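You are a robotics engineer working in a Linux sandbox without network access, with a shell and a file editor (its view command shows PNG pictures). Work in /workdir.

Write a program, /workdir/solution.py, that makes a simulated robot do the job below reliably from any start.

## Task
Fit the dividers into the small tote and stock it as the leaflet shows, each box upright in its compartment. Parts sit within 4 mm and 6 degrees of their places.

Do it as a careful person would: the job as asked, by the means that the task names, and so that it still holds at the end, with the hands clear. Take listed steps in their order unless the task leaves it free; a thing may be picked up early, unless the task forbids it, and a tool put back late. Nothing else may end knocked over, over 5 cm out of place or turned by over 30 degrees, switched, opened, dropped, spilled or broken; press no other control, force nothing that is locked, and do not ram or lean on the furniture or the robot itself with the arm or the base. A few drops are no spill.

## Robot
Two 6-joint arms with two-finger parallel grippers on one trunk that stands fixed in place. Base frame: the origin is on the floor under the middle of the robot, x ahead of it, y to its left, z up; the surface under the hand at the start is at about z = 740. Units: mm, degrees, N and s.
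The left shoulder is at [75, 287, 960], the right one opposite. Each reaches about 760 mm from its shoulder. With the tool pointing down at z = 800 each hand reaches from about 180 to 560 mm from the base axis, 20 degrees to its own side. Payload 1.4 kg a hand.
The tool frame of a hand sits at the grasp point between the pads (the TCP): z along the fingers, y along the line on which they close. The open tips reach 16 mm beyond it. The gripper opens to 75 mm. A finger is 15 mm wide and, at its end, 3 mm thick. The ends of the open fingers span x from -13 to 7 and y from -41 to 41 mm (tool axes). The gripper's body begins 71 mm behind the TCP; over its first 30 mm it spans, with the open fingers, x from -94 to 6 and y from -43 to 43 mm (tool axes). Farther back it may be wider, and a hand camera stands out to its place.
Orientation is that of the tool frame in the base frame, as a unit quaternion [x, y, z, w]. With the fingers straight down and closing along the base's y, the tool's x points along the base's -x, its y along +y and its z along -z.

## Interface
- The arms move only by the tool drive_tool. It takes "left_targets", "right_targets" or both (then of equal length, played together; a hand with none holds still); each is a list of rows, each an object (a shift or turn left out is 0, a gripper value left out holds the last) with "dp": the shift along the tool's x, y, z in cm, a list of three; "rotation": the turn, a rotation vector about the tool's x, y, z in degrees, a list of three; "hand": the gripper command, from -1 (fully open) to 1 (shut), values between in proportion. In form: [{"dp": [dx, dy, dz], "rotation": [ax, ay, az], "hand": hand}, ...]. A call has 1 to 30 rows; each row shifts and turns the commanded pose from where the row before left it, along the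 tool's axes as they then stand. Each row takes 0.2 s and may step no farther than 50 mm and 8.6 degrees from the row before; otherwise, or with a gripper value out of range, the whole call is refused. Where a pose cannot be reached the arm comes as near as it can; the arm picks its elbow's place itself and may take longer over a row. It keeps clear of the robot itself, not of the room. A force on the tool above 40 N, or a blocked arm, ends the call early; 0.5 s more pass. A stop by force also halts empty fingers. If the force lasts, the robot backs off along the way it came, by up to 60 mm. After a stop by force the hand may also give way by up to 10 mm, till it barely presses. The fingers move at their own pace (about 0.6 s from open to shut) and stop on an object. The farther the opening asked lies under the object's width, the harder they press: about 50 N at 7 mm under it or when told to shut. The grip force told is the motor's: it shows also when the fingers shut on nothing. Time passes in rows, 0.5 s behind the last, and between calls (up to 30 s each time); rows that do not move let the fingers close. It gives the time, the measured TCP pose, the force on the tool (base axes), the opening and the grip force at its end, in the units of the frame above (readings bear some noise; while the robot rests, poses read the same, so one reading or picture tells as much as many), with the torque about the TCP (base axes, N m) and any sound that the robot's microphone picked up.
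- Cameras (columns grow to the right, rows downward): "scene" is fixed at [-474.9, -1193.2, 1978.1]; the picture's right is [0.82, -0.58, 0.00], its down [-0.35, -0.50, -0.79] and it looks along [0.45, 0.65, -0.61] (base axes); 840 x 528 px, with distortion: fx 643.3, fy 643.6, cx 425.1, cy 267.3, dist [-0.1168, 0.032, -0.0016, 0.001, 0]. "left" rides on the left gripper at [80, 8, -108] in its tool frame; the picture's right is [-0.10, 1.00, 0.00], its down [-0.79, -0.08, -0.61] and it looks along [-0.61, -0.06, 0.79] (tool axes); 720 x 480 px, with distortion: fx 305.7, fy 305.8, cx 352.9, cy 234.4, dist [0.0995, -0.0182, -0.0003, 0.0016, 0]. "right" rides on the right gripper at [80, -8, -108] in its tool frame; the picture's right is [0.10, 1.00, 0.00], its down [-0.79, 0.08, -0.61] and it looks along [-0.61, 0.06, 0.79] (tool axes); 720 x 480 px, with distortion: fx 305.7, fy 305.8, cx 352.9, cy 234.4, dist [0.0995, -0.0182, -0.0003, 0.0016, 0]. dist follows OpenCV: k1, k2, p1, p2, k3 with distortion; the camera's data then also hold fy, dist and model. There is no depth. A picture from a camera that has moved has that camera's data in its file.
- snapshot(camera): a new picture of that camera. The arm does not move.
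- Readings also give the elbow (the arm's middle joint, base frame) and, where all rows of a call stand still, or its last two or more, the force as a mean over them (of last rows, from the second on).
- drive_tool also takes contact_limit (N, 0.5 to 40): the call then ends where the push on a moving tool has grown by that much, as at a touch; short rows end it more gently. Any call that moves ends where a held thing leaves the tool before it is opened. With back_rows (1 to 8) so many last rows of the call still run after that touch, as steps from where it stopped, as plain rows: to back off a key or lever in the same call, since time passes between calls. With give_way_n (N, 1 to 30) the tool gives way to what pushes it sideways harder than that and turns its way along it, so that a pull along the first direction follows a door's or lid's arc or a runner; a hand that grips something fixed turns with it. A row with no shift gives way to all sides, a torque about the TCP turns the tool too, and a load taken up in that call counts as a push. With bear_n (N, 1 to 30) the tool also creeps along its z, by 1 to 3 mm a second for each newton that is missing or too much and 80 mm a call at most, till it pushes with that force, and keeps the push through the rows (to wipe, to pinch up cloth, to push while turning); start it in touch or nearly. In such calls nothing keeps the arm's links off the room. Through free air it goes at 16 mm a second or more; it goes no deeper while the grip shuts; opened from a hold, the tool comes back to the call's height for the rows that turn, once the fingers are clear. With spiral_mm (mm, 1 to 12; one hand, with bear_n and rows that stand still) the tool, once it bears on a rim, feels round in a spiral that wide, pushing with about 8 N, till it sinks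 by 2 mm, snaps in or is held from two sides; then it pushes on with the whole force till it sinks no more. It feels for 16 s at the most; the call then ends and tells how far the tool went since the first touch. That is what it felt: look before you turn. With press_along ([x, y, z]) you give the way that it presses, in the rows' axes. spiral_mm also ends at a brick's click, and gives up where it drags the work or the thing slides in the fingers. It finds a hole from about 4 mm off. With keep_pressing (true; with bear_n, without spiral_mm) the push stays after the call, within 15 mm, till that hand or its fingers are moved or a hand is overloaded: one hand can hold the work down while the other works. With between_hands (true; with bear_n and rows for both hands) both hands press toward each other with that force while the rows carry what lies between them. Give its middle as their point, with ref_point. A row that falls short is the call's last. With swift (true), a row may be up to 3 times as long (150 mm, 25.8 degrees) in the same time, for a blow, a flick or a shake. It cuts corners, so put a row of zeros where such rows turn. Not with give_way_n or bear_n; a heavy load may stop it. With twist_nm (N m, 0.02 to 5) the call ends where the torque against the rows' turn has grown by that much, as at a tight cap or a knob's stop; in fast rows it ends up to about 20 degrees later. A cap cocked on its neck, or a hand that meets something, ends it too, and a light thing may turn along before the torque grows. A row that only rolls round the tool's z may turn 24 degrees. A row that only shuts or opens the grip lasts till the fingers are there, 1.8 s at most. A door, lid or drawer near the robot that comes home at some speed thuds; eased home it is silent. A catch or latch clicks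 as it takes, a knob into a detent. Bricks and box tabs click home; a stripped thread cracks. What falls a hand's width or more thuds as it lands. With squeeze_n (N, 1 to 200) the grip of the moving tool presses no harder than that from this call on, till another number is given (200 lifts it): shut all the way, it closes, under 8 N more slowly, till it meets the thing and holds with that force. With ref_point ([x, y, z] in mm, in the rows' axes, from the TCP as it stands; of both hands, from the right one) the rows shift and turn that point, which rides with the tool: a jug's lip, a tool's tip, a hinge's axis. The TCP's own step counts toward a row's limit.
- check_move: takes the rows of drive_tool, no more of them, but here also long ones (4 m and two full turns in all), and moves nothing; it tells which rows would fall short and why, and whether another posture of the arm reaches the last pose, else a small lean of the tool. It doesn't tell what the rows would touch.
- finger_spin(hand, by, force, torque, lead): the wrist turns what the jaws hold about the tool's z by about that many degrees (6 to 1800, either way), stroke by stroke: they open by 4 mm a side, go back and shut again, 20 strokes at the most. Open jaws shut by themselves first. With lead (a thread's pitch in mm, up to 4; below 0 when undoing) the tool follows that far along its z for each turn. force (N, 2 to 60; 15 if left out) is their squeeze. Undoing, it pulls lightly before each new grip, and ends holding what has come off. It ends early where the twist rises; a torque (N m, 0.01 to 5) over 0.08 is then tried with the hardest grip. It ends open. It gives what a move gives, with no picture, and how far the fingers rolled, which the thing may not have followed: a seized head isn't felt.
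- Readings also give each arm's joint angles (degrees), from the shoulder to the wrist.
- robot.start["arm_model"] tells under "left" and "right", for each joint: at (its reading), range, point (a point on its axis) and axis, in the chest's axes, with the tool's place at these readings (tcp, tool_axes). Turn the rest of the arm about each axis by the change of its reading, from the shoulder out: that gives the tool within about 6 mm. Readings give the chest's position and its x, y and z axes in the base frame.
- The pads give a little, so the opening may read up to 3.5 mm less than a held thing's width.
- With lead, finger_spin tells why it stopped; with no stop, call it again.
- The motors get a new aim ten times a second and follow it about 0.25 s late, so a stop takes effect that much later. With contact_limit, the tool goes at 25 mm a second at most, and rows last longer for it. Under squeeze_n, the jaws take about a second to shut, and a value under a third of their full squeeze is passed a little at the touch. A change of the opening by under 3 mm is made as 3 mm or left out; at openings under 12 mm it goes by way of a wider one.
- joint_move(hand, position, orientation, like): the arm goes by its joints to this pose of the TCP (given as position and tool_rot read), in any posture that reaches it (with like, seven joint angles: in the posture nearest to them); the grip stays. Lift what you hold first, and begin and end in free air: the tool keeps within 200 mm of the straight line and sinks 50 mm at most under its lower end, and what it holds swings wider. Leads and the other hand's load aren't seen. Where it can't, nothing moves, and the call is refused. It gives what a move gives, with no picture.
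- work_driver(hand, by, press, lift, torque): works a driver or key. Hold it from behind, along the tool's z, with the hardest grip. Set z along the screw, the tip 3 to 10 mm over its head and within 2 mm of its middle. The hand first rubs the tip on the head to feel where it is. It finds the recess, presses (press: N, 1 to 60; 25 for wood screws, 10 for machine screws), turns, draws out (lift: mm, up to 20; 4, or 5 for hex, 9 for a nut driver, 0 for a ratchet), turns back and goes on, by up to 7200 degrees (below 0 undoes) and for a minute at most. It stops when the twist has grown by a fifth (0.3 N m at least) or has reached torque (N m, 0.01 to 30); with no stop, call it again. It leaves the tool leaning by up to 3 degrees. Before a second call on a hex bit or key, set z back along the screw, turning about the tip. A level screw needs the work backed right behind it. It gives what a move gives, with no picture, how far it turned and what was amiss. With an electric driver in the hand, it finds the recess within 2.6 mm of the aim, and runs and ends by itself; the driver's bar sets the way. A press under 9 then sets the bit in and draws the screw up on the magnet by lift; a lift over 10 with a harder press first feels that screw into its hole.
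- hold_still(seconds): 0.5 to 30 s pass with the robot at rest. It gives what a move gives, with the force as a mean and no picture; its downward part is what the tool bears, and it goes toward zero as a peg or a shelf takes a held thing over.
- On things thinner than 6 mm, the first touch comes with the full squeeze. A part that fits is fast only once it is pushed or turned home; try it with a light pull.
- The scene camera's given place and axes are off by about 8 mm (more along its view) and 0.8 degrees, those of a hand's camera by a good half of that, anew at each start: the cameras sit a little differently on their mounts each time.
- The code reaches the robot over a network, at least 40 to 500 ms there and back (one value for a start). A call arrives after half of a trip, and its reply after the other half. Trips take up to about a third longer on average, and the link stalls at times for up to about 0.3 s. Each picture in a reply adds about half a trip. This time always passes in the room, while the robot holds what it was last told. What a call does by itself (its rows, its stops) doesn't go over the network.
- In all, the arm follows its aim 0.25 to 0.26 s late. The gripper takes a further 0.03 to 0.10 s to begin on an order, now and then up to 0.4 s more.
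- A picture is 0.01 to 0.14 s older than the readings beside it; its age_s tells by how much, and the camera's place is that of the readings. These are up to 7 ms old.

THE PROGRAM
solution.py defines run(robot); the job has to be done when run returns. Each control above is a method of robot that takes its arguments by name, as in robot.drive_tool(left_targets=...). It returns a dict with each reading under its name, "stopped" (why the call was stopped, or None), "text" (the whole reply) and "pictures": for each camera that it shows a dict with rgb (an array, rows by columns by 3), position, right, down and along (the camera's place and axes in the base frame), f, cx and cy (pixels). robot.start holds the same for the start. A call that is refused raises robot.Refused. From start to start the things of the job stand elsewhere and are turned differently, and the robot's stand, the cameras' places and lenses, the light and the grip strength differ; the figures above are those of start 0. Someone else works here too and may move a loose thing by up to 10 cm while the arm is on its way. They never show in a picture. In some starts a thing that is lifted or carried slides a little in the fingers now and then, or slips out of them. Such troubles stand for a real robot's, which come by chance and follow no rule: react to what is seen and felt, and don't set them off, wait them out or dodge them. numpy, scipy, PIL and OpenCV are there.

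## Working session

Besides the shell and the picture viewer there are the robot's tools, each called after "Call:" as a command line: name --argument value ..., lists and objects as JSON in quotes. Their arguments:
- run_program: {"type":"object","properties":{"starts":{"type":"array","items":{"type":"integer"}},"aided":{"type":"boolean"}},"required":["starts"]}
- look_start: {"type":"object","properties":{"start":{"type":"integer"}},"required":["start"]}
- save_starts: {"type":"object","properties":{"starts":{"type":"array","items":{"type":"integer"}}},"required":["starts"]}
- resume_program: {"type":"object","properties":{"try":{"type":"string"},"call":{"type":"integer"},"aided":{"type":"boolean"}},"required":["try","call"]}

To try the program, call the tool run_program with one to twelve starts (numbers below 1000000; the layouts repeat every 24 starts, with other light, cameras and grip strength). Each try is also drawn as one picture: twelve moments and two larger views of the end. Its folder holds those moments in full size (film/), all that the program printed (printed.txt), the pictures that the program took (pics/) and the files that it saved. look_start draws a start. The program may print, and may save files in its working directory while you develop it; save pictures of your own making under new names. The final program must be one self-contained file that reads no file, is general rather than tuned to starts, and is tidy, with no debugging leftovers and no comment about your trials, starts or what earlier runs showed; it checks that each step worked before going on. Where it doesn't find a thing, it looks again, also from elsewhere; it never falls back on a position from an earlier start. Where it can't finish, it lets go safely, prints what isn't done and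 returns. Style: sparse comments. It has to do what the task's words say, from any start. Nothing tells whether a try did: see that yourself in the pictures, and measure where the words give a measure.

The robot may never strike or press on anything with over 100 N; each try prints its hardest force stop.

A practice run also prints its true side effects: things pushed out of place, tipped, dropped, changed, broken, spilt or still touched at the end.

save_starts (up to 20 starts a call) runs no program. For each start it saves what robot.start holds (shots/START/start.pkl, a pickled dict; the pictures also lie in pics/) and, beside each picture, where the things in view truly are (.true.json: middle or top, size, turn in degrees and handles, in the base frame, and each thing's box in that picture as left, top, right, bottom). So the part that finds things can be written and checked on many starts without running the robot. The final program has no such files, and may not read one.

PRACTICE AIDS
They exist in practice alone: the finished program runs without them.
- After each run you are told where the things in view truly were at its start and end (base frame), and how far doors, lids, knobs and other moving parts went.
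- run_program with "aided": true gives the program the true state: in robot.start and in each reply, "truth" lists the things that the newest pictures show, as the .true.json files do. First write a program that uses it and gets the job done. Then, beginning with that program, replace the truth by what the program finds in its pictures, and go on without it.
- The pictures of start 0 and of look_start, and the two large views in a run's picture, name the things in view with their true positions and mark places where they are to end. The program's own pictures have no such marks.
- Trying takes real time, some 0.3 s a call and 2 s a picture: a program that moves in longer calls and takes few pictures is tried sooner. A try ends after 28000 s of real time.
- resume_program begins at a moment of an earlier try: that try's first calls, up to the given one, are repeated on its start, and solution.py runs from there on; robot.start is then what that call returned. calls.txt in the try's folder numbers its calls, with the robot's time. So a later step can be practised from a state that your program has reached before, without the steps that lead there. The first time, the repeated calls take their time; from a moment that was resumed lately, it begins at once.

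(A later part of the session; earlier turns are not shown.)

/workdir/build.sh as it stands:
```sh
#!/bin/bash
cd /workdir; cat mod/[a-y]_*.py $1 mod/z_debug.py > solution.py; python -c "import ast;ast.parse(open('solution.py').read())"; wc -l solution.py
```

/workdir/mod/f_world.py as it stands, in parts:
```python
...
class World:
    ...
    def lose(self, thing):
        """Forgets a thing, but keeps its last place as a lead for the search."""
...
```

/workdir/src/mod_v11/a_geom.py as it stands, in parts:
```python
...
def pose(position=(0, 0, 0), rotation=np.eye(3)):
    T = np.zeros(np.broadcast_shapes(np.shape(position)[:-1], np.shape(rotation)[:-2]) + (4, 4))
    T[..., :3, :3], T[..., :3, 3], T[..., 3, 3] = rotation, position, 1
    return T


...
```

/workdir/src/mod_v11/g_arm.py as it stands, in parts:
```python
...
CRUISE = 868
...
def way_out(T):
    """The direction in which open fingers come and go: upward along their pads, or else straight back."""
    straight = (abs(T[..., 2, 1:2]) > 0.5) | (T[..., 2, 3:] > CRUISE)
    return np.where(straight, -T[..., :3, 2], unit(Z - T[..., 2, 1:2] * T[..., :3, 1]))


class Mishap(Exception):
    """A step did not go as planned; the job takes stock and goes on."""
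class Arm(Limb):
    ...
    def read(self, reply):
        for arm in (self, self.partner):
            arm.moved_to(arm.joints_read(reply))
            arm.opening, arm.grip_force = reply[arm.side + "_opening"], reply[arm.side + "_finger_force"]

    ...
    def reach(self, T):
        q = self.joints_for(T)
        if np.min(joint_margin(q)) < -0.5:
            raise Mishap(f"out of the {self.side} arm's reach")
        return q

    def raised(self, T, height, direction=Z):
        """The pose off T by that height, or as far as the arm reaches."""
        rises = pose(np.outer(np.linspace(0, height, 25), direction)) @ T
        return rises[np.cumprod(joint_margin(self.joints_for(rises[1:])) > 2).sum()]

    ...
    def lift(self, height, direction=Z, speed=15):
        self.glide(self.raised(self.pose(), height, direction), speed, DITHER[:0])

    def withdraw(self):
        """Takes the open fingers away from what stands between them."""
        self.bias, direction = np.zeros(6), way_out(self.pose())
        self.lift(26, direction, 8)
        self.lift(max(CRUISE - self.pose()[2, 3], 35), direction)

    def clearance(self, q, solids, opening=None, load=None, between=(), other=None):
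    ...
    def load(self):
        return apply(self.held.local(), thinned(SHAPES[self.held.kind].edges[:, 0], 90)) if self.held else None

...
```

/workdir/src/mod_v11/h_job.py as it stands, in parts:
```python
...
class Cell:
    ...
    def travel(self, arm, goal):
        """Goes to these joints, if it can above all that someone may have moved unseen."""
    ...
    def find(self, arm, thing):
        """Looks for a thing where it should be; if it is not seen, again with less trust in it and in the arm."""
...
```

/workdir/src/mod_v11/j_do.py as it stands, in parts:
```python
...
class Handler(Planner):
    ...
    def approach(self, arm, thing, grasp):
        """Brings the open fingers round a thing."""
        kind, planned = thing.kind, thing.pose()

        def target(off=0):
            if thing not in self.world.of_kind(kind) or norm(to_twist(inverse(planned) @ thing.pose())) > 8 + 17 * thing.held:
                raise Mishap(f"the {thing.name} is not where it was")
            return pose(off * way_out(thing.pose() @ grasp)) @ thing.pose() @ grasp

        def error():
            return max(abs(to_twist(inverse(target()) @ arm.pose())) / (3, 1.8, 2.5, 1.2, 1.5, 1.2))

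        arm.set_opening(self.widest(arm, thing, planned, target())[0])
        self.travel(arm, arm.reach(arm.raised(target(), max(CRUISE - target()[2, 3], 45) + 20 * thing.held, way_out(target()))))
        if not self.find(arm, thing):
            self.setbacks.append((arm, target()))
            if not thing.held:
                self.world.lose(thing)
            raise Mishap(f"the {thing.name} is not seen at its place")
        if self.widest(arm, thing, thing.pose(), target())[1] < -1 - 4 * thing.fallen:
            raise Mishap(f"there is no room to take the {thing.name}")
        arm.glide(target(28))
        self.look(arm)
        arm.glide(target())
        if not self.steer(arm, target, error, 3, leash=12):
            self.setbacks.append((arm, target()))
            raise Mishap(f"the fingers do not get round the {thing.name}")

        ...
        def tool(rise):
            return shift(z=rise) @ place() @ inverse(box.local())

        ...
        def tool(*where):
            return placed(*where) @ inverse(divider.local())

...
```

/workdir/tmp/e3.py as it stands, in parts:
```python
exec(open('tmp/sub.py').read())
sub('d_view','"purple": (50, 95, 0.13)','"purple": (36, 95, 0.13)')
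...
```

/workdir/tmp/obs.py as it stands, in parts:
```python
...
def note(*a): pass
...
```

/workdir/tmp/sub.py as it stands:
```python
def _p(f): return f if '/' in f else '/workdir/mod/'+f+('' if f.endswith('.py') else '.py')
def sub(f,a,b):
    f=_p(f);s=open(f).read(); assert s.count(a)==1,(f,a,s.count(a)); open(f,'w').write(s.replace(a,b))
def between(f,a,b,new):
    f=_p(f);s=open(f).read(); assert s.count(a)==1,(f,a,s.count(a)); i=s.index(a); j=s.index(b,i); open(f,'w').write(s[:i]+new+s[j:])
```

```bash
cd /workdir && ./build.sh; s=8; n=$(grep -n "TESTDROP" runs/027_start$s/log.txt | cut -d: -f1); tail -n +$n runs/027_start$s/log.txt | grep -v "  see\|review\| top \|locate\| new \|before" | cut -c1-200 | head -48; tail -32 runs/027_start8/calls.txt | cut -c1-200
```

```text
2427 solution.py
[ 14] TESTDROP long hoist [382.51  13.04 879.68]
[ 14] RETRY test drop
[ 14] MISHAP test drop
[ 20] MOVE long left 3.81 [  -4.      0.     23.59 -170.7     0.     57.11] [340.13  16.18 776.     0.01   0.02  83.96] [544.16  38.46 773.97] False
[ 23] steer 1.26 [-0.57 -2.26 -0.26  0.36 -0.01 -0.02]
[ 24] steer 0.52 [-1.22 -0.94  0.22 -0.17  0.14 -0.09]
[ 24] grip 2.3
[ 25] hold 2.3 [  5.43   0.29  24.53   0.   143.89  -0.06] False
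[ 26] hold 2.3 [  5.27   0.32  24.95   0.01 143.52  -0.01] False
[ 26] watch 0.06 [0 0 1 1 1 1 1 0 1 1]
[ 29] steer 0.62 [ 0.43 -0.16  0.8   0.25  0.27 -0.18]
[ 29] ends (78, 7, -2) [-0.2  -0.46 -1.55 -0.13 -0.43 -0.19]
[ 31] steer 1.17 [-2.96 -0.1  -0.71 -0.1  -0.04  0.12]
[ 33] steer 1.17 [-2.53 -0.31 -0.06 -0.   -0.04  0.15]
[ 33] ends (67, 7, -2) [ 2.1  -0.53  1.56  2.09  0.08  1.37]
[ 35] steer 0.84 [-0.55 -0.98  0.18  0.15  0.15 -0.05]
[ 35] ends (67, 7, 0.5) [ 0.4  -1.25 -0.21  0.44 -0.98  0.55]
[ 37] level 2.5 [ 1.65 -0.4   0.64  1.66 -0.33  3.5 ]
[ 39] steer 0.67 [-2.53 -0.27 -0.87 -0.09  0.18  0.09]
[ 39] ends (36, 0, 0) [ 1.33 -0.2   1.77  1.33 -0.12  2.68]
[ 41] steer 0.13 [-0.35 -0.13  0.37  0.04 -0.01  0.01]
[ 41] ends (12, 0, 0) [ 0.51 -0.23 -0.07  0.51 -0.07 -0.1 ]
[ 43] steer 0.4 [-1.72 -0.29 -0.12 -0.    0.1   0.04]
[ 43] ends (-2, 0, 0) [ 1.2  -0.33  0.87  1.2  -0.19  1.4 ]
[ 43] home [ 1.2  -0.33 -1.13  1.2  -0.19 -0.6 ]
[ 45] SEATED [-0.04 -0.19 -0.14 -0.04 -0.2   0.12]
[ 45] MOVE long right 34.73 [-102.    0.  -23.    0.   -0.   -0.] [417.93  12.86 754.02 -86.18  88.62 -56.56] [608.76  51.04 774.  ] True
[ 45] MISHAP right arm: right hand out of reach, approached as far as the arm can
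[ 45] MISHAP right arm: right hand out of reach, approached as far as the arm can
[ 45] MISHAP right arm: right hand out of reach, approached as far as the arm can
[ 45] MISHAP right arm: right hand out of reach, approached as far as the arm can
[ 45] MISHAP right arm: right hand out of reach, approached as far as the arm can
[ 45] MISHAP right arm: right hand out of reach, approached as far as the arm can
[ 45] MISHAP right arm: right hand out of reach, approached as far as the arm can
[ 45] MISHAP right arm: right hand out of reach, approached as far as the arm can
[ 45] MISHAP right arm: right hand out of reach, approached as far as the arm can
[ 45] MISHAP right arm: right hand out of reach, approached as far as the arm can
[ 45] FINAL long [-33.04   0.01  -1.01   0.11  -0.03 -90.  ]
[ 45] FINAL tote [576.65  44.31 775.03  -0.07   0.04  11.83]
[ 45] MEMORY 327 cpu 186
90 292.3 s snapshot
91 293.9 s snapshot
92 296.9 s drive_tool
93 298.5 s drive_tool
94 300.1 s drive_tool
95 300.5 s snapshot
96 302.6 s snapshot
97 310.4 s drive_tool
98 311.4 s joint_move
99 313.1 s drive_tool
100 316.0 s drive_tool
101 317.1 s joint_move
102 318.7 s drive_tool
103 320.0 s drive_tool
104 321.0 s joint_move
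105 322.3 s drive_tool
106 323.3 s joint_move
107 324.4 s drive_tool
108 325.4 s joint_move
109 326.5 s drive_tool
110 327.6 s joint_move
111 328.6 s drive_tool
112 329.7 s joint_move
113 330.7 s drive_tool
114 331.8 s joint_move
115 332.9 s drive_tool
116 333.9 s joint_move
117 335.0 s drive_tool
118 336.0 s joint_move
119 337.0 s drive_tool
120 338.1 s joint_move
121 339.1 s drive_tool
```

```bash
cd /workdir && for s in 15 4; do n=$(grep -n "TESTDROP" runs/027_start$s/log.txt | cut -d: -f1); tail -n +$n runs/027_start$s/log.txt | grep -v "  see\|review\| top \|locate\| new \|before" | cut -c1-200 | head -48; done
```

```text
[ 14] TESTDROP long hoist [258.29 -60.28 879.32]
[ 14] SOUND ['heard: thud']
[ 14] RETRY test drop
[ 14] MISHAP test drop
[ 22] MOVE long right 55.92 [-88. -12.  -0. -90.  -0.  -0.] [301.43 -59.8  745.22 -74.91  73.11 -64.3 ] [466.69 -14.59 773.99] True
[ 25] steer 2.85 [-0.1  -1.64 -7.13  0.49 -0.09  0.09]
[ 26] steer 2.82 [-0.2  -1.58 -7.05  0.54  0.08  0.17]
[ 27] steer 2.84 [-0.15 -1.69 -7.1   0.56  0.13  0.1 ]
[ 27] MISHAP the fingers do not get round the long divider
[ 28] MOVE long right 48.17 [ 94.   -13.15  -0.   -89.   -15.69  15.69] [301.55 -59.56 745.11 -75.02  72.9  -64.8 ] [466.73 -14.39 773.99] True
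[ 31] steer 4.3 [-9.3  -7.74 -4.4   1.25 -1.35 -1.77]
[ 31] MISHAP the fingers do not get round the long divider
[ 32] MOVE long right 56.82 [-116.  -12.   -0.  -90.   -0.   -0.] [301.59 -59.51 745.06 -74.93  72.87 -64.8 ] [465.39 -19.81 773.98] True
[ 35] steer 6.32 [  0.06  -1.88 -15.79   1.11  -0.03   0.64]
[ 35] MISHAP the fingers do not get round the long divider
[ 36] MOVE long right 58.49 [ 94. -12.  -0. -90.  -0.  -0.] [301.66 -59.35 744.93 -74.94  72.86 -64.82] [465.24 -19.88 773.98] True
[ 39] steer 2.98 [ 0.97 -0.27 -7.46  0.34  0.69  0.18]
[ 40] steer 2.92 [ 0.81 -0.65 -7.29  0.49  0.71  0.32]
[ 41] steer 2.84 [ 0.77 -1.34 -7.09  0.75  0.54  0.22]
[ 41] MISHAP the fingers do not get round the long divider
[ 42] MOVE long left 48.01 [-94.   -13.15   0.    20.53 116.4  116.4 ] [301.51 -59.34 745.   -74.94  72.85 -64.79] [465.6  -20.   773.98] True
[ 45] steer 2.68 [-2.94  0.05 -6.7  -0.48 -0.19 -0.38]
[ 46] steer 2.52 [-3.33  0.43 -6.29 -0.47 -0.21 -0.32]
[ 47] steer 2.4 [-3.58  0.96 -6.01 -0.56 -0.7   0.01]
[ 47] grip 6.0
[ 47] MISHAP the long divider is not in the grip
[ 48] MOVE long left 51.11 [-94.   -13.15   0.    20.53 116.4  116.4 ] [300.45 -60.6  743.78 -75.54  70.99 -63.01] [463.7  -25.39 773.98] True
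[ 51] steer 2.56 [-3.06  0.9  -6.39 -0.47 -0.17 -0.02]
[ 52] steer 2.37 [-3.5   1.13 -5.92 -0.6  -0.39 -0.14]
[ 53] steer 2.21 [-3.81  1.49 -5.52 -0.64 -0.55  0.1 ]
[ 53] grip 5.6
[ 53] MISHAP the long divider is not in the grip
[ 54] MOVE long left 51.79 [-108.    -12.81    0.     10.68  122.05  122.05] [298.05 -64.46 745.96 -76.47  70.1  -62.42] [462.29 -32.31 773.97] True
[ 57] steer 2.43 [-0.76  0.12 -6.07 -0.69  0.06 -0.24]
[ 58] steer 2.56 [-0.76  0.43 -6.39 -0.42 -0.12 -0.14]
[ 59] steer 2.4 [-1.06  0.59 -5.99 -0.62 -0.04 -0.19]
[ 59] grip 5.2
[ 59] MISHAP the long divider is not in the grip
[ 59] FINAL tote [429.49 -35.19 774.98   0.02   0.01   4.56]
[ 59] MEMORY 353 cpu 214
[ 68] TESTDROP short hoist [360.17 404.82 882.77]
[ 68] SOUND ['heard: thud']
[ 68] RETRY test drop
[ 68] MISHAP test drop
[ 72] DRAG short left 2.03 [ -2.   0.  23.   0. 180.   0.] [472.27 371.4  776.01]
[ 75] steer 0.18 [ 0.55 -0.15  0.16 -0.06  0.09 -0.08]
[ 75] grip 2.3
[ 75] dragged [ 27.68 -19.     0.     0.     0.    19.69] [ 30.39 -22.33  -0.01   0.01  -0.    19.88]
[ 76] MOVE short left 19.06 [  16.     -0.     23.99 -173.87    0.     46.59] [ 380.    392.36  780.47  -28.35   52.26 -113.53] [480.6   33.39 774.02] False
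[ 77] MISHAP the short divider is not where it was
[ 78] DRAG short left 6.24 [ -2.   0.  23.   0. 180.   0.] [462.89 336.1  776.03]
[ 81] steer 0.43 [ 0.41  0.78  0.76 -0.35  0.31 -0.12]
[ 81] grip 2.3
[ 81] dragged [-35.66  -6.23   0.     0.    -0.   -19.65] [-35.29  -7.22   0.01  -0.01   0.   -19.66]
[ 82] MOVE short left 34.47 [-68.   -13.15  -0.   -89.    15.69 -15.69] [400.27 379.68 780.33 -39.01  49.51 -95.68] [492.17 -40.31 774.05] True
[ 84] MISHAP the short divider is not where it was
[ 85] MOVE short left 15.62 [  -5.      0.     23.59 -170.7     0.     57.11] [ 407.39  377.22  781.56  -28.91   53.89 -114.49] [480.51  33.   774.01] False
[ 88] steer 6.45 [ -5.02   4.4  -16.11   0.74  -1.45   1.2 ]
[ 88] MISHAP the fingers do not get round the short divider
[ 89] MOVE short left 18.34 [ -61.      0.     23.59 -170.7     0.     57.11] [ 407.5   377.52  781.15  -27.92   52.63 -114.68] [480.54  32.96 774.01] False
[ 92] steer 5.97 [ -6.87   4.71 -14.93   0.35  -1.58   0.88]
[ 92] MISHAP the fingers do not get round the short divider
[ 93] MOVE short left 21.11 [  58.     -0.     23.59 -170.7     0.     57.11] [ 407.51  377.53  781.47  -27.89   52.58 -114.52] [492.04 -40.39 774.05] False
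[ 96] steer 3.95 [-4.77  7.11 -8.94  0.32 -0.59  0.55]
[ 96] MISHAP the fingers do not get round the short divider
[ 97] MOVE short left 25.79 [  -5.      0.     23.59 -170.7     0.     57.11] [ 408.51  387.02  785.4   -28.27   52.75 -114.04] [480.11  32.98 774.  ] False
[100] steer 2.8 [-5.97  5.04 -6.08  0.25 -1.18 -0.12]
[101]         forget short [411. 386. 782.] 0.26
[101]         forget short [429. 364. 776.] 0.12
[101] MISHAP the short divider is not where it was
[108] MOVE short left 23.53 [  -5.      0.     23.59 -170.7     0.     57.11] [ 405.18  398.42  781.28  -29.48   51.9  -111.55] [480.58  32.71 773.99] False
[111] steer 7.73 [ -3.82   5.24 -19.33   0.65  -1.51   1.94]
[111] MISHAP the fingers do not get round the short divider
[111] FINAL long [ 33.3    0.1   -1.36   0.04   0.   -90.01]
[111] FINAL long [-32.39  -0.07  -1.18   0.02   0.03 -89.99]
[111] FINAL tote [480.57  32.74 774.99  -0.03  -0.02   8.83]
[111] MEMORY 370 cpu 310
```

```bash
cd /workdir && cat > tmp/a.py <<'E'
exec(open('/workdir/tmp/obs.py').read())
np.set_printoptions(precision=1,suppress=True,linewidth=200)
d=pickle.load(open('runs/027_start8/log.pkl','rb'))
for i,(nm,k,r) in enumerate(d['calls']):
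    if 96<=i<=106:
        side='left' if 'left_targets' in k or k.get('hand')=='left' else 'right'
        rows=k.get(side+'_targets')
        print(i+1,nm,side,len(rows) if rows else (np.round(k['position']),np.round(k['like'],1)),r['right_joint angles'],r['right_position'],[ (x,r[x]) for x in r if 'reach' in x])
        if i in(102,104): print(r['text'][:900]); print([np.round(x['dp'],2) for x in rows][:6])
E
python tmp/a.py
```

```text
97 drive_tool left 17 [58.4, 19.8, 0.0, 105.5, 41.4, 134.8, -98.2] [389.2, -47.9, 960.3] []
98 joint_move left (array([ 257.,  438., 1023.]), array([-35., -12.,   0., 105.,  70.,  90.,   0.])) [58.4, 19.8, 0.0, 105.5, 41.4, 134.8, -98.2] [389.2, -47.9, 960.3] []
99 drive_tool right 2 [58.4, 19.8, 0.0, 105.5, 41.4, 134.8, -98.1] [389.1, -47.7, 960.3] []
100 drive_tool right 10 [77.3, 56.4, 0.0, 81.6, 22.2, 150.6, -24.3] [310.7, 113.0, 819.1] [('right hand out of reach, approached as far as the arm can', "row 10 (row 10: the arm would meet the robot's body; short by 10.0 mm and 3.0 degrees)")]
101 joint_move right (array([311., 113., 819.]), array([ 77.3,  56.4,   0. ,  81.6,  22.2, 150.6, -24.3])) [77.3, 56.3, 0.0, 81.6, 22.1, 150.5, -24.3] [310.8, 113.4, 819.1] []
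102 drive_tool right 4 [79.8, 55.2, 0.0, 80.6, 29.2, 151.3, -19.0] [289.7, 112.8, 829.9] []
103 drive_tool right 3 [81.8, 54.3, 0.0, 79.8, 34.6, 152.0, -14.7] [273.0, 112.2, 838.8] [('right hand out of reach, approached as far as the arm can', 'row 2 (row 2: the arm would meet the other arm; short by 4.0 mm and 0.0 degrees)')]
time: 320.0
left_position: [259.9, 438.4, 1022.7]
left_tool_rot: [-0.293, 0.945, 0.042, 0.142]
left_contact_force: [0.6, 0.2, 1.7]
left_torque: [0.0, 0.0, -0.02]
left_opening: 26.2
left_finger_force: 0.1
left_joint angles: [-34.9, -11.6, 0.0, 104.7, 69.9, 89.7, -0.3]
left_elbow: [32.9, 280.9, 1219.0]
right_position: [273.0, 112.2, 838.8]
right_tool_rot: [-0.602, 0.606, -0.38, 0.354]
right_contact_force: [1.7, -0.5, -0.3]
right_torque: [-0.01, 0.11, -0.05]
right_opening: 21.3
right_finger_force: 0.1
right_joint angles: [81.8, 54.3, 0.0, 79.8, 34.6, 152.0, -14.7]
right_elbow: [93.0, -67.7, 1114.0]
right hand out of reach, approached as far as the arm can: row 2 (row 2: the arm would meet the other arm; short by 4.0 mm and 0.0 degrees)
right joints allow a turn about the tool's z of: [20.0, 0.0]
chest position: [0.0, 0.0, 960.1]
chest axes: [[1.0, 0.0, 0.0], [0.0, 1.0, 0.0], [0.0, 0.0, 1.0]
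[array([ 0.1, -0. , -1.1]), array([ 0. ,  0. , -1.3]), array([ 0. ,  0. , -1.3])]
104 joint_move right (array([273., 112., 839.]), array([ 81.8,  54.3,   0. ,  79.8,  34.6, 152. , -14.7])) [81.7, 54.4, 0.0, 79.7, 35.0, 152.0, -14.5] [273.7, 110.6, 838.1] []
105 drive_tool right 4 [82.2, 54.4, 0.0, 79.2, 37.1, 152.0, -13.1] [268.9, 110.2, 840.4] [('right hand out of reach, approached as far as the arm can', 'row 2 (row 2: the arm would meet the other arm; short by 6.0 mm and 0.0 degrees)')]
time: 322.3
left_position: [259.8, 438.6, 1022.7]
left_tool_rot: [-0.293, 0.945, 0.042, 0.142]
left_contact_force: [1.3, 0.9, 1.7]
left_torque: [0.02, 0.0, -0.07]
left_opening: 26.2
left_finger_force: 0.1
left_joint angles: [-34.9, -11.6, 0.0, 104.7, 69.9, 89.7, -0.3]
left_elbow: [32.9, 280.9, 1219.0]
right_position: [268.9, 110.2, 840.4]
right_tool_rot: [-0.603, 0.607, -0.383, 0.349]
right_contact_force: [0.9, -1.4, -1.3]
right_torque: [0.04, 0.01, 0.01]
right_opening: 21.3
right_finger_force: 0.1
right_joint angles: [82.2, 54.4, 0.0, 79.2, 37.1, 152.0, -13.1]
right_elbow: [92.0, -68.0, 1114.1]
right hand out of reach, approached as far as the arm can: row 2 (row 2: the arm would meet the other arm; short by 6.0 mm and 0.0 degrees)
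right joints allow a turn about the tool's z of: [20.0, 0.0]
chest position: [0.0, 0.0, 960.1]
chest axes: [[1.0, 0.0, 0.0], [0.0, 1.0, 0.0], [0.0, 0.0, 1.0]
[array([-0.3, -0.5, -1. ]), array([ 0. ,  0.1, -0.6]), array([ 0. ,  0.1, -0.6]), array([ 0. ,  0.1, -0.6])]
106 joint_move right (array([269., 110., 840.]), array([ 82.2,  54.4,   0. ,  79.2,  37.1, 152. , -13.1])) [82.2, 54.4, 0.0, 79.2, 37.1, 152.0, -13.2] [269.4, 109.9, 840.1] []
107 drive_tool right 4 [82.3, 54.3, 0.0, 79.1, 37.8, 152.1, -12.6] [268.3, 108.8, 840.9] [('right hand out of reach, approached as far as the arm can', 'row 1 (row 1: the arm would meet the other arm; short by 5.0 mm and 0.0 degrees)')]
```

```bash
cd /workdir && cat > tmp/e.py <<'E'
exec(open('tmp/sub.py').read())
sub('g_arm','''        """Takes the open fingers away from what stands between them."""
        self.bias, direction = np.zeros(6), way_out(self.pose())
        self.lift(26, direction, 8)
        self.lift(max(CRUISE - self.pose()[2, 3], 35), direction)
''','''        """Takes the open fingers away from what stands between them; straight up if that way is barred."""
        self.bias, direction = np.zeros(6), way_out(self.pose())
        try:
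            self.lift(26, direction, 8)
            self.lift(max(CRUISE - self.pose()[2, 3], 35), direction)
        except Mishap:
            note("WITHDRAW barred")
            self.lift(max(CRUISE + 10 - self.pose()[2, 3], 20), Z, 8)
''')
sub('j_do','''        self.travel(arm, arm.reach(arm.raised(target(), max(CRUISE - target()[2, 3], 45) + 20 * thing.held, way_out(target()))))
        if not self.find(arm, thing):
            self.setbacks.append((arm, target()))
            if not thing.held:
                self.world.lose(thing)
            raise Mishap(f"the {thing.name} is not seen at its place")
''','''        tool = target()
        self.setbacks.append((arm, tool))  # until the hand has got there
        self.travel(arm, arm.reach(arm.raised(tool, max(CRUISE - tool[2, 3], 45) + 20 * thing.held, way_out(tool))))
        if not self.find(arm, thing):
            if not thing.held:
                self.world.lose(thing)
            raise Mishap(f"the {thing.name} is not seen at its place")
        self.setbacks.pop()
''')
E
python tmp/e.py; ./build.sh; rm -rf src/mod_v12; cp -r mod src/mod_v12; rm -rf runs/00* runs/01[0-7]*; df -h /workdir | tail -1
```

```text
2433 solution.py
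/dev/vda        252G   25G   57G  31% /
```

Call:
run_program --starts '[192,193,194,195,196,197,198,199]' --aided true

```text
start 192: the program ran to its end; ended at 2037 s after 738 calls; force stops 0; side effects: none; picture: runs/028_start192/film.png
truly, at the start (base frame, mm): small tote middle [454.0, -41.0, 775.0], turned 90.0 degrees; long divider middle [186.0, -32.0, 776.0], turned -91.0 degrees; long divider middle [230.0, -33.0, 776.0], turned -91.0 degrees; short divider middle [358.0, 251.0, 776.0], turned -82.0 degrees; short divider middle [401.0, 257.0, 776.0], turned -82.0 degrees; short divider middle [445.0, 263.0, 776.0], turned -82.0 degrees; candle bulb box middle [205.0, -234.0, 788.0], turned 155.0 degrees; candle bulb box middle [629.0, 241.0, 788.0], turned 171.0 degrees; gauze box middle [285.0, -278.0, 787.0], turned -3.0 degrees; loose tea box middle [294.0, -72.0, 786.0], turned -171.0 degrees; hand cream box middle [430.0, -327.0, 784.0], turned 92.0 degrees; ear plug box middle [549.0, -480.0, 783.0], turned 164.0 degrees; loose tea box middle [272.0, 449.0, 786.0], turned -160.0 degrees; hand cream box middle [389.0, -257.0, 784.0], turned -94.0 degrees; ear plug box middle [348.0, -418.0, 783.0], turned 125.0 degrees; small battery box middle [602.0, -359.0, 782.0], turned -41.0 degrees
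truly, at the end (base frame, mm): small tote middle [454.0, -41.0, 775.0], turned 90.0 degrees; long divider middle [486.0, -40.0, 774.0], turned 90.0 degrees; long divider middle [421.0, -40.0, 774.0], turned -90.0 degrees; short divider middle [454.0, -115.0, 774.0], turned 0.0 degrees; short divider middle [453.0, 34.0, 774.0], turned 0.0 degrees; short divider middle [454.0, -41.0, 774.0], turned 0.0 degrees; candle bulb box middle [521.0, -3.0, 792.0], turned -90.0 degrees; candle bulb box middle [520.0, 71.0, 792.0], turned 180.0 degrees; gauze box middle [518.0, -76.0, 791.0], turned -90.0 degrees; loose tea box middle [520.0, -151.0, 790.0], turned 180.0 degrees; hand cream box middle [454.0, 70.0, 788.0], turned -90.0 degrees; ear plug box middle [389.0, -3.0, 787.0], turned -180.0 degrees; loose tea box middle [454.0, -149.0, 790.0], turned 0.0 degrees; hand cream box middle [387.0, 72.0, 788.0], turned -180.0 degrees; ear plug box middle [454.0, -2.0, 787.0], turned 180.0 degrees; small battery box middle [386.0, -153.0, 786.0], turned 1.0 degrees
the long divider is not where it was
right arm: stopped in row 9 (right hand): the held thing left the tool; the commanded pose is now the measured one
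The tote is divided and stocked.
pictures 294 calls 738 sim 2037.3 real 1994

start 193: the program ran to its end; ended at 2023 s after 661 calls; force stops 0; side effects: none; picture: runs/028_start193/film.png
truly, at the start (base frame, mm): small tote middle [533.0, 65.0, 775.0], turned -87.0 degrees; long divider middle [316.0, -25.0, 776.0], turned -93.0 degrees; long divider middle [360.0, -28.0, 776.0], turned -93.0 degrees; short divider middle [503.0, 396.0, 776.0], turned -89.0 degrees; short divider middle [547.0, 397.0, 776.0], turned -89.0 degrees; short divider middle [591.0, 397.0, 776.0], turned -89.0 degrees; candle bulb box middle [471.0, -272.0, 788.0], turned 108.0 degrees; candle bulb box middle [396.0, 318.0, 788.0], turned -174.0 degrees; gauze box middle [596.0, -208.0, 787.0], turned -127.0 degrees; loose tea box middle [358.0, -236.0, 786.0], turned 114.0 degrees; hand cream box middle [589.0, -348.0, 784.0], turned 13.0 degrees; ear plug box middle [481.0, -374.0, 783.0], turned 109.0 degrees; loose tea box middle [283.0, 203.0, 786.0], turned -74.0 degrees; hand cream box middle [475.0, -185.0, 784.0], turned 49.0 degrees; ear plug box middle [385.0, -336.0, 783.0], turned 174.0 degrees; small battery box middle [739.0, -371.0, 782.0], turned -97.0 degrees
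truly, at the end (base frame, mm): small tote middle [534.0, 65.0, 775.0], turned -87.0 degrees; long divider middle [501.0, 64.0, 774.0], turned -87.0 degrees; long divider middle [567.0, 67.0, 774.0], turned -87.0 degrees; short divider middle [531.0, 140.0, 774.0], turned -177.0 degrees; short divider middle [534.0, 65.0, 774.0], turned -177.0 degrees; short divider middle [538.0, -9.0, 774.0], turned -177.0 degrees; candle bulb box middle [599.0, 106.0, 792.0], turned 3.0 degrees; candle bulb box middle [595.0, 179.0, 792.0], turned -87.0 degrees; gauze box middle [601.0, 31.0, 791.0], turned -87.0 degrees; loose tea box middle [604.0, -44.0, 790.0], turned -177.0 degrees; hand cream box middle [463.0, 174.0, 788.0], turned 94.0 degrees; ear plug box middle [532.0, 102.0, 787.0], turned -177.0 degrees; loose tea box middle [540.0, -46.0, 790.0], turned -177.0 degrees; hand cream box middle [528.0, 178.0, 788.0], turned 3.0 degrees; ear plug box middle [466.0, 99.0, 787.0], turned -177.0 degrees; small battery box middle [468.0, 23.0, 786.0], turned -87.0 degrees
The tote is divided and stocked.
pictures 269 calls 661 sim 2022.7 real 1874

start 194: the program ran to its end; ended at 2634 s after 817 calls; force stops 0; side effects: none; picture: runs/028_start194/film.png
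truly, at the start (base frame, mm): small tote middle [528.0, 96.0, 775.0], turned -95.0 degrees; long divider middle [298.0, 194.0, 776.0], turned -108.0 degrees; long divider middle [340.0, 180.0, 776.0], turned -108.0 degrees; short divider middle [488.0, 389.0, 776.0], turned -77.0 degrees; short divider middle [531.0, 399.0, 776.0], turned -77.0 degrees; short divider middle [573.0, 409.0, 776.0], turned -77.0 degrees; candle bulb box middle [471.0, -211.0, 788.0], turned -179.0 degrees; candle bulb box middle [378.0, 392.0, 788.0], turned 147.0 degrees; gauze box middle [696.0, -220.0, 787.0], turned 68.0 degrees; loose tea box middle [285.0, -128.0, 786.0], turned 155.0 degrees; hand cream box middle [590.0, -158.0, 784.0], turned -11.0 degrees; ear plug box middle [302.0, -242.0, 783.0], turned 121.0 degrees; loose tea box middle [394.0, 529.0, 786.0], turned -85.0 degrees; hand cream box middle [581.0, -363.0, 784.0], turned 54.0 degrees; ear plug box middle [308.0, -344.0, 783.0], turned 135.0 degrees; small battery box middle [391.0, -296.0, 782.0], turned 7.0 degrees
truly, at the end (base frame, mm): small tote middle [528.0, 97.0, 775.0], turned -95.0 degrees; long divider middle [495.0, 100.0, 774.0], turned -95.0 degrees; long divider middle [561.0, 94.0, 774.0], turned -95.0 degrees; short divider middle [528.0, 97.0, 774.0], turned -5.0 degrees; short divider middle [534.0, 171.0, 774.0], turned -5.0 degrees; short divider middle [522.0, 23.0, 774.0], turned -5.0 degrees; candle bulb box middle [604.0, 202.0, 792.0], turned 175.0 degrees; candle bulb box middle [597.0, 128.0, 792.0], turned 175.0 degrees; gauze box middle [589.0, 54.0, 791.0], turned 175.0 degrees; loose tea box middle [583.0, -19.0, 790.0], turned 85.0 degrees; hand cream box middle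 [539.0, 207.0, 788.0], turned 85.0 degrees; ear plug box middle [532.0, 133.0, 787.0], turned 175.0 degrees; loose tea box middle [518.0, -14.0, 790.0], turned -95.0 degrees; hand cream box middle [472.0, 214.0, 788.0], turned 85.0 degrees; ear plug box middle [468.0, 140.0, 787.0], turned 85.0 degrees; small battery box middle [453.0, -9.0, 786.0], turned -95.0 degrees
the purple box is not where it was
The tote is divided and stocked.
pictures 320 calls 817 sim 2633.6 real 2209

start 195: the program ran to its end; ended at 1847 s after 645 calls; force stops 0; side effects: none; picture: runs/028_start195/film.png
truly, at the start (base frame, mm): small tote middle [467.0, -51.0, 775.0], turned -77.0 degrees; long divider middle [230.0, -91.0, 776.0], turned -79.0 degrees; long divider middle [273.0, -83.0, 776.0], turned -79.0 degrees; short divider middle [410.0, 251.0, 776.0], turned -89.0 degrees; short divider middle [454.0, 252.0, 776.0], turned -89.0 degrees; short divider middle [498.0, 253.0, 776.0], turned -89.0 degrees; candle bulb box middle [250.0, -335.0, 788.0], turned 117.0 degrees; candle bulb box middle [564.0, 212.0, 788.0], turned -107.0 degrees; gauze box middle [453.0, -553.0, 787.0], turned -13.0 degrees; loose tea box middle [301.0, -436.0, 786.0], turned -158.0 degrees; hand cream box middle [567.0, -445.0, 784.0], turned 20.0 degrees; ear plug box middle [292.0, -584.0, 783.0], turned 127.0 degrees; loose tea box middle [290.0, 237.0, 786.0], turned 61.0 degrees; hand cream box middle [489.0, -282.0, 784.0], turned -55.0 degrees; ear plug box middle [221.0, -429.0, 783.0], turned -168.0 degrees; small battery box middle [429.0, -439.0, 782.0], turned 133.0 degrees
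truly, at the end (base frame, mm): small tote middle [469.0, -51.0, 775.0], turned -77.0 degrees; long divider middle [501.0, -44.0, 774.0], turned -77.0 degrees; long divider middle [437.0, -59.0, 774.0], turned 103.0 degrees; short divider middle [485.0, -123.0, 774.0], turned -167.0 degrees; short divider middle [452.0, 21.0, 774.0], turned -167.0 degrees; short divider middle [468.0, -51.0, 774.0], turned 13.0 degrees; candle bulb box middle [523.0, -3.0, 792.0], turned 103.0 degrees; candle bulb box middle [508.0, 73.0, 792.0], turned -77.0 degrees; gauze box middle [540.0, -75.0, 791.0], turned 13.0 degrees; loose tea box middle [557.0, -146.0, 790.0], turned -167.0 degrees; hand cream box middle [381.0, 42.0, 788.0], turned 12.0 degrees; ear plug box middle [460.0, -17.0, 787.0], turned 103.0 degrees; loose tea box middle [493.0, -160.0, 790.0], turned 13.0 degrees; hand cream box middle [443.0, 56.0, 788.0], turned 12.0 degrees; ear plug box middle [397.0, -31.0, 787.0], turned -167.0 degrees; small battery box middle [412.0, -103.0, 786.0], turned -167.0 degrees
the short divider is not seen at its place
no free way for the right arm
The tote is divided and stocked.
pictures 270 calls 645 sim 1846.8 real 1913

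start 196: the program ran to its end; ended at 1808 s after 621 calls; force stops 0; side effects: none; picture: runs/028_start196/film.png
truly, at the start (base frame, mm): small tote middle [488.0, 36.0, 775.0], turned -81.0 degrees; long divider middle [245.0, 18.0, 776.0], turned -103.0 degrees; long divider middle [288.0, 8.0, 776.0], turned -103.0 degrees; short divider middle [371.0, 404.0, 776.0], turned -122.0 degrees; short divider middle [408.0, 381.0, 776.0], turned -122.0 degrees; short divider middle [445.0, 357.0, 776.0], turned -122.0 degrees; candle bulb box middle [565.0, -236.0, 788.0], turned -49.0 degrees; candle bulb box middle [283.0, 212.0, 788.0], turned -78.0 degrees; gauze box middle [402.0, -441.0, 787.0], turned -119.0 degrees; loose tea box middle [625.0, -347.0, 786.0], turned 84.0 degrees; hand cream box middle [291.0, -447.0, 784.0], turned 174.0 degrees; ear plug box middle [223.0, -296.0, 783.0], turned -162.0 degrees; loose tea box middle [610.0, 392.0, 786.0], turned 159.0 degrees; hand cream box middle [719.0, -222.0, 784.0], turned 112.0 degrees; ear plug box middle [348.0, -350.0, 783.0], turned -155.0 degrees; small battery box middle [429.0, -286.0, 782.0], turned -12.0 degrees
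truly, at the end (base frame, mm): small tote middle [489.0, 35.0, 775.0], turned -81.0 degrees; long divider middle [456.0, 30.0, 774.0], turned -81.0 degrees; long divider middle [521.0, 41.0, 774.0], turned -81.0 degrees; short divider middle [501.0, -38.0, 774.0], turned -171.0 degrees; short divider middle [476.0, 109.0, 774.0], turned -171.0 degrees; short divider middle [489.0, 35.0, 774.0], turned -171.0 degrees; candle bulb box middle [547.0, 83.0, 792.0], turned -81.0 degrees; candle bulb box middle [535.0, 155.0, 792.0], turned -81.0 degrees; gauze box middle [558.0, 10.0, 791.0], turned -171.0 degrees; loose tea box middle [570.0, -63.0, 790.0], turned 99.0 degrees; hand cream box middle [471.0, 145.0, 788.0], turned -81.0 degrees; ear plug box middle [417.0, 61.0, 787.0], turned 99.0 degrees; loose tea box middle [506.0, -72.0, 790.0], turned 99.0 degrees; hand cream box middle [407.0, 136.0, 788.0], turned 99.0 degrees; ear plug box middle [482.0, 73.0, 787.0], turned -171.0 degrees; small battery box middle [441.0, -84.0, 786.0], turned -81.0 degrees
the blue box is not seen at its place
The tote is divided and stocked.
pictures 258 calls 621 sim 1807.6 real 1790

start 197: the program ran to its end; ended at 1851 s after 654 calls; force stops 0; side effects: none; picture: runs/028_start197/film.png
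truly, at the start (base frame, mm): small tote middle [455.0, 41.0, 775.0], turned 94.0 degrees; long divider middle [245.0, -16.0, 776.0], turned -80.0 degrees; long divider middle [288.0, -8.0, 776.0], turned -80.0 degrees; short divider middle [467.0, 337.0, 776.0], turned -68.0 degrees; short divider middle [508.0, 353.0, 776.0], turned -68.0 degrees; short divider middle [548.0, 369.0, 776.0], turned -68.0 degrees; candle bulb box middle [311.0, -328.0, 788.0], turned 28.0 degrees; candle bulb box middle [264.0, 224.0, 788.0], turned 147.0 degrees; gauze box middle [605.0, -380.0, 787.0], turned 44.0 degrees; loose tea box middle [244.0, -437.0, 786.0], turned 142.0 degrees; hand cream box middle [513.0, -208.0, 784.0], turned -117.0 degrees; ear plug box middle [426.0, -484.0, 783.0], turned 20.0 degrees; loose tea box middle [291.0, 365.0, 786.0], turned -119.0 degrees; hand cream box middle [419.0, -197.0, 784.0], turned 39.0 degrees; ear plug box middle [419.0, -336.0, 783.0], turned 94.0 degrees; small battery box middle [635.0, -261.0, 782.0], turned -65.0 degrees
truly, at the end (base frame, mm): small tote middle [455.0, 41.0, 775.0], turned 94.0 degrees; long divider middle [422.0, 39.0, 774.0], turned -86.0 degrees; long divider middle [487.0, 44.0, 774.0], turned -86.0 degrees; short divider middle [460.0, -33.0, 774.0], turned 4.0 degrees; short divider middle [455.0, 42.0, 774.0], turned 4.0 degrees; short divider middle [449.0, 116.0, 774.0], turned 4.0 degrees; candle bulb box middle [518.0, 84.0, 792.0], turned 94.0 degrees; candle bulb box middle [511.0, 157.0, 792.0], turned -86.0 degrees; gauze box middle [523.0, 10.0, 791.0], turned 94.0 degrees; loose tea box middle [527.0, -62.0, 790.0], turned 94.0 degrees; hand cream box middle [380.0, 148.0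, 788.0], turned -86.0 degrees; ear plug box middle [452.0, 78.0, 787.0], turned 94.0 degrees; loose tea box middle [462.0, -68.0, 790.0], turned -176.0 degrees; hand cream box middle [446.0, 151.0, 788.0], turned 4.0 degrees; ear plug box middle [387.0, 73.0, 787.0], turned 94.0 degrees; small battery box middle [397.0, -75.0, 786.0], turned -86.0 degrees
The tote is divided and stocked.
pictures 269 calls 654 sim 1850.7 real 1814

start 198: the program ran to its end; ended at 1817 s after 637 calls; force stops 0; side effects: none; picture: runs/028_start198/film.png
truly, at the start (base frame, mm): small tote middle [504.0, -72.0, 775.0], turned -92.0 degrees; long divider middle [267.0, -52.0, 776.0], turned -81.0 degrees; long divider middle [311.0, -45.0, 776.0], turned -81.0 degrees; short divider middle [447.0, 238.0, 776.0], turned -119.0 degrees; short divider middle [485.0, 217.0, 776.0], turned -119.0 degrees; short divider middle [524.0, 195.0, 776.0], turned -119.0 degrees; candle bulb box middle [591.0, -308.0, 788.0], turned 89.0 degrees; candle bulb box middle [307.0, 151.0, 788.0], turned 148.0 degrees; gauze box middle [402.0, -339.0, 787.0], turned 41.0 degrees; loose tea box middle [423.0, -526.0, 786.0], turned -76.0 degrees; hand cream box middle [492.0, -350.0, 784.0], turned -135.0 degrees; ear plug box middle [300.0, -243.0, 783.0], turned -100.0 degrees; loose tea box middle [297.0, 236.0, 786.0], turned 103.0 degrees; hand cream box middle [221.0, -247.0, 784.0], turned -104.0 degrees; ear plug box middle [242.0, -323.0, 783.0], turned -83.0 degrees; small battery box middle [238.0, -442.0, 782.0], turned 90.0 degrees
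truly, at the end (base frame, mm): small tote middle [506.0, -72.0, 775.0], turned -92.0 degrees; long divider middle [473.0, -70.0, 774.0], turned -92.0 degrees; long divider middle [538.0, -72.0, 774.0], turned 88.0 degrees; short divider middle [506.0, -71.0, 774.0], turned 178.0 degrees; short divider middle [503.0, -146.0, 774.0], turned 178.0 degrees; short divider middle [508.0, 3.0, 774.0], turned 178.0 degrees; candle bulb box middle [572.0, -36.0, 792.0], turned 88.0 degrees; candle bulb box middle [576.0, 38.0, 792.0], turned 178.0 degrees; gauze box middle [570.0, -110.0, 791.0], turned 88.0 degrees; loose tea box middle [566.0, -184.0, 790.0], turned -92.0 degrees; hand cream box middle [444.0, 42.0, 788.0], turned -92.0 degrees; ear plug box middle [442.0, -33.0, 787.0], turned -92.0 degrees; loose tea box middle [501.0, -183.0, 790.0], turned -2.0 degrees; hand cream box middle [510.0, 39.0, 788.0], turned -3.0 degrees; ear plug box middle [507.0, -35.0, 787.0], turned -2.0 degrees; small battery box middle [436.0, -179.0, 786.0], turned 88.0 degrees
The tote is divided and stocked.
pictures 260 calls 637 sim 1817.0 real 1780

start 199: the program ran to its end; ended at 1743 s after 610 calls; force stops 0; side effects: none; picture: runs/028_start199/film.png
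truly, at the start (base frame, mm): small tote middle [447.0, -132.0, 775.0], turned -92.0 degrees; long divider middle [238.0, -186.0, 776.0], turned -77.0 degrees; long divider middle [281.0, -177.0, 776.0], turned -77.0 degrees; short divider middle [468.0, 174.0, 776.0], turned -107.0 degrees; short divider middle [510.0, 161.0, 776.0], turned -107.0 degrees; short divider middle [552.0, 149.0, 776.0], turned -107.0 degrees; candle bulb box middle [339.0, -633.0, 788.0], turned 45.0 degrees; candle bulb box middle [260.0, 277.0, 788.0], turned -162.0 degrees; gauze box middle [405.0, -340.0, 787.0], turned -69.0 degrees; loose tea box middle [242.0, -429.0, 786.0], turned 35.0 degrees; hand cream box middle [697.0, -537.0, 784.0], turned 7.0 degrees; ear plug box middle [473.0, -534.0, 783.0], turned -95.0 degrees; loose tea box middle [355.0, 197.0, 786.0], turned -76.0 degrees; hand cream box middle [698.0, -456.0, 784.0], turned -103.0 degrees; ear plug box middle [514.0, -349.0, 783.0], turned 96.0 degrees; small battery box middle [392.0, -443.0, 782.0], turned 117.0 degrees
truly, at the end (base frame, mm): small tote middle [447.0, -131.0, 775.0], turned -92.0 degrees; long divider middle [415.0, -129.0, 774.0], turned 88.0 degrees; long divider middle [480.0, -133.0, 774.0], turned -92.0 degrees; short divider middle [445.0, -205.0, 774.0], turned 178.0 degrees; short divider middle [448.0, -131.0, 774.0], turned 177.0 degrees; short divider middle [450.0, -57.0, 774.0], turned 177.0 degrees; candle bulb box middle [514.0, -97.0, 792.0], turned 88.0 degrees; candle bulb box middle [518.0, -23.0, 792.0], turned -93.0 degrees; gauze box middle [510.0, -172.0, 791.0], turned -3.0 degrees; loose tea box middle [508.0, -244.0, 790.0], turned -2.0 degrees; hand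 cream box middle [451.0, -20.0, 788.0], turned -2.0 degrees; ear plug box middle [449.0, -93.0, 787.0], turned -92.0 degrees; loose tea box middle [442.0, -242.0, 790.0], turned -93.0 degrees; hand cream box middle [386.0, -16.0, 788.0], turned -92.0 degrees; ear plug box middle [384.0, -91.0, 787.0], turned -2.0 degrees; small battery box middle [376.0, -239.0, 786.0], turned 178.0 degrees
right arm: stopped in row 4 (right hand): the held thing left the tool; the commanded pose is now the measured one
the orange box has slipped
right arm: stopped in row 1 (right hand): the held thing left the tool; the commanded pose is now the measured one
The tote is divided and stocked.
pictures 253 calls 610 sim 1743.3 real 1759
```

```bash
cd /workdir && cat tmp/fin2.py | head -40; python tmp/fin2.py $(cd runs; ls -d 028*) 2>&1 | tail -30; python tmp/fin.py $(cd runs; ls -d 028*) | cut -c1-250
```

```text
import sys,pickle,re,numpy as np,os
exec(open('/workdir/tmp/lib.py').read().split('def overlay')[0])
from scipy.optimize import least_squares
rows=[]
for run in sys.argv[1:]:
    log=open(f'/workdir/runs/{run}/log.txt').read();c=f'/workdir/runs/{run}/last.pkl'
    if not os.path.exists(c):
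        d=pickle.load(open(f'/workdir/runs/{run}/log.pkl','rb'))
        pickle.dump([r['truth'] for n,k,r in d['calls'] if n=='snapshot' and r.get('truth')][-2:],open(c,'wb'))
    S=pickle.load(open(c,'rb'))
    est=[(m[0],np.array(m[1].split(),float)) for m in re.findall(r'FINAL (\w+) \[(.*?)\]',log)]
    th=list({(t['name'],tuple(t['centre'])):t for s in S for t in s}.values())
    tote=[t for t in th if 'tote' in t['name']][0];y0=wrap(tote['yaw']-90,180);T=pose(tote['centre'])@turn(Z,y0)
    pairs=[]
    for kind,L in SLOTS:
        c=[t for t in th if NAMES.get(t['name'])==kind and norm(apply(inverse(T),np.array([t['centre']]))[0]-L[:3,3])<20]
        e=[v[:3]-L[:3,3] for k,v in est if k==kind and norm(v[:3]-L[:3,3])<20]
        if c and e: pairs.append((kind,L[:3,3],np.array(c[0]['centre']),e[0],c[0]['yaw']))
    def res(v):
        Tv=shift(v[0],v[1],0)@T@turn(Z,v[2]);r=[v[0]/.29,v[1]/.29,v[2]/.29]
        for k,L,c,e,yaw in pairs:
            p=apply(inverse(Tv),c[None])[0]-L
            if k=='long': r+=[p[0]/.5,p[1]/.7,wrap(yaw-y0-v[2],90)/.33]
            if k=='short': r+=[p[0]/.7,p[1]/.5,wrap(yaw-y0-v[2],90)/.5]
        return r
    v=least_squares(res,[0,0,0]).x;Tv=shift(v[0],v[1],0)@T@turn(Z,v[2])
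    for k,L,c,e,yaw in pairs:
        if k in BOXES: rows.append([int(run[-3:]),*L[:2],*(apply(inverse(Tv),c[None])[0]-L)[:2],*e[:2],wrap(yaw-y0-v[2],90)])
A=np.array(rows);t,e=A[:,3:5],A[:,5:7]
print(len(A),'true mean',t.mean(0),'std',t.std(0),'est',e.mean(0),e.std(0),'diff',(t-e).mean(0),(t-e).std(0),'slope',(t*e).sum(0)/(e*e).sum(0))
print('true norm pct',np.percentile(norm(t),[50,90,97,99,100]),'max yaw',abs(A[:,7]).max())
for x in(-65.7,0,65.7): print(x,[(t-e)[(abs(A[:,1]-x)<1)&(abs(A[:,2]-y)<1)].mean(0).round(1).tolist() for y in(111.4,37.1,-37.1,-111.4) if ((abs(A[:,1]-x)<1)&(abs(A[:,2]-y)<1)).any()])
print(A[norm(t)>2.7])
80 true mean [-0.29  0.14] std [0.93 1.13] est [-0.1   0.11] [0.82 0.83] diff [-0.19  0.03] [0.48 0.62] slope [1.   1.15]
true norm pct [1.17 2.28 3.06 3.26 3.34] max yaw 1.0525035264855092
-65.7 [[0.1, 0.1], [0.1, 0.0], [-0.4, -0.9], [-0.1, 0.4]]
0 [[0.0, -0.1], [-0.2, 0.0], [-0.3, 0.3]]
65.7 [[-0.3, -0.3], [-0.4, -0.0], [-0.3, -0.1], [-0.4, 0.2]]
[[ 192.      0.   -111.4     0.13    3.11   -0.      2.48   -0.05]
 [ 193.    -65.7   -37.1    -2.46   -1.66   -2.09   -0.57    0.05]
 [ 195.     65.7    37.1    -2.1    -2.46   -1.76   -1.33    0.01]
 [ 195.     65.7   -37.1    -1.73   -2.24   -1.18   -0.98    0.01]
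 [ 196.      0.   -111.4     0.05    2.81    0.6     1.32   -0.1 ]
 [ 197.     65.7  -111.4    -0.93    3.21   -0.56    2.16   -0.04]]
192 RET1 MIS2 COR0 for0 REF0 SOU1 | pi -2,2(-1.7,1.7) re 0,3(-0.0,2.5) gr ?(-1.1,-0.1) gr -2,-1(-1.9,-0.7)
193 RET0 MIS0 COR0 for0 REF0 SOU0 | bl 1,0(1.8,0.9) gr -2,-1(-2.1,-0.6) gr ?(-0.7,-0.0)
194 RET0 MIS1 COR0 for0 REF0 SOU0 | pi -1,-0(-2.0,0.2) gr ?(0.5,-0.9)
195 RET0 MIS2 COR0 for1 REF0 SOU0 | bl -2,-2(-1.8,-1.3) pi -2,-2(-1.2,-1.0) gr ?(-0.4,-0.3)
196 RET0 MIS1 COR0 for1 REF0 SOU0 | re 0,3(0.6,1.3) gr ?(0.9,0.1)
197 RET0 MIS0 COR2 for0 REF0 SOU0 | re -1,4(-0.6,2.2) gr ?(-0.4,-0.5)
198 RET0 MIS0 COR0 for0 REF0 SOU0 | re -2,2(-1.3,1.0) gr ?(0.4,0.6)
199 RET2 MIS3 COR0 for0 REF0 SOU0 | gr ?(0.6,0.5)
```

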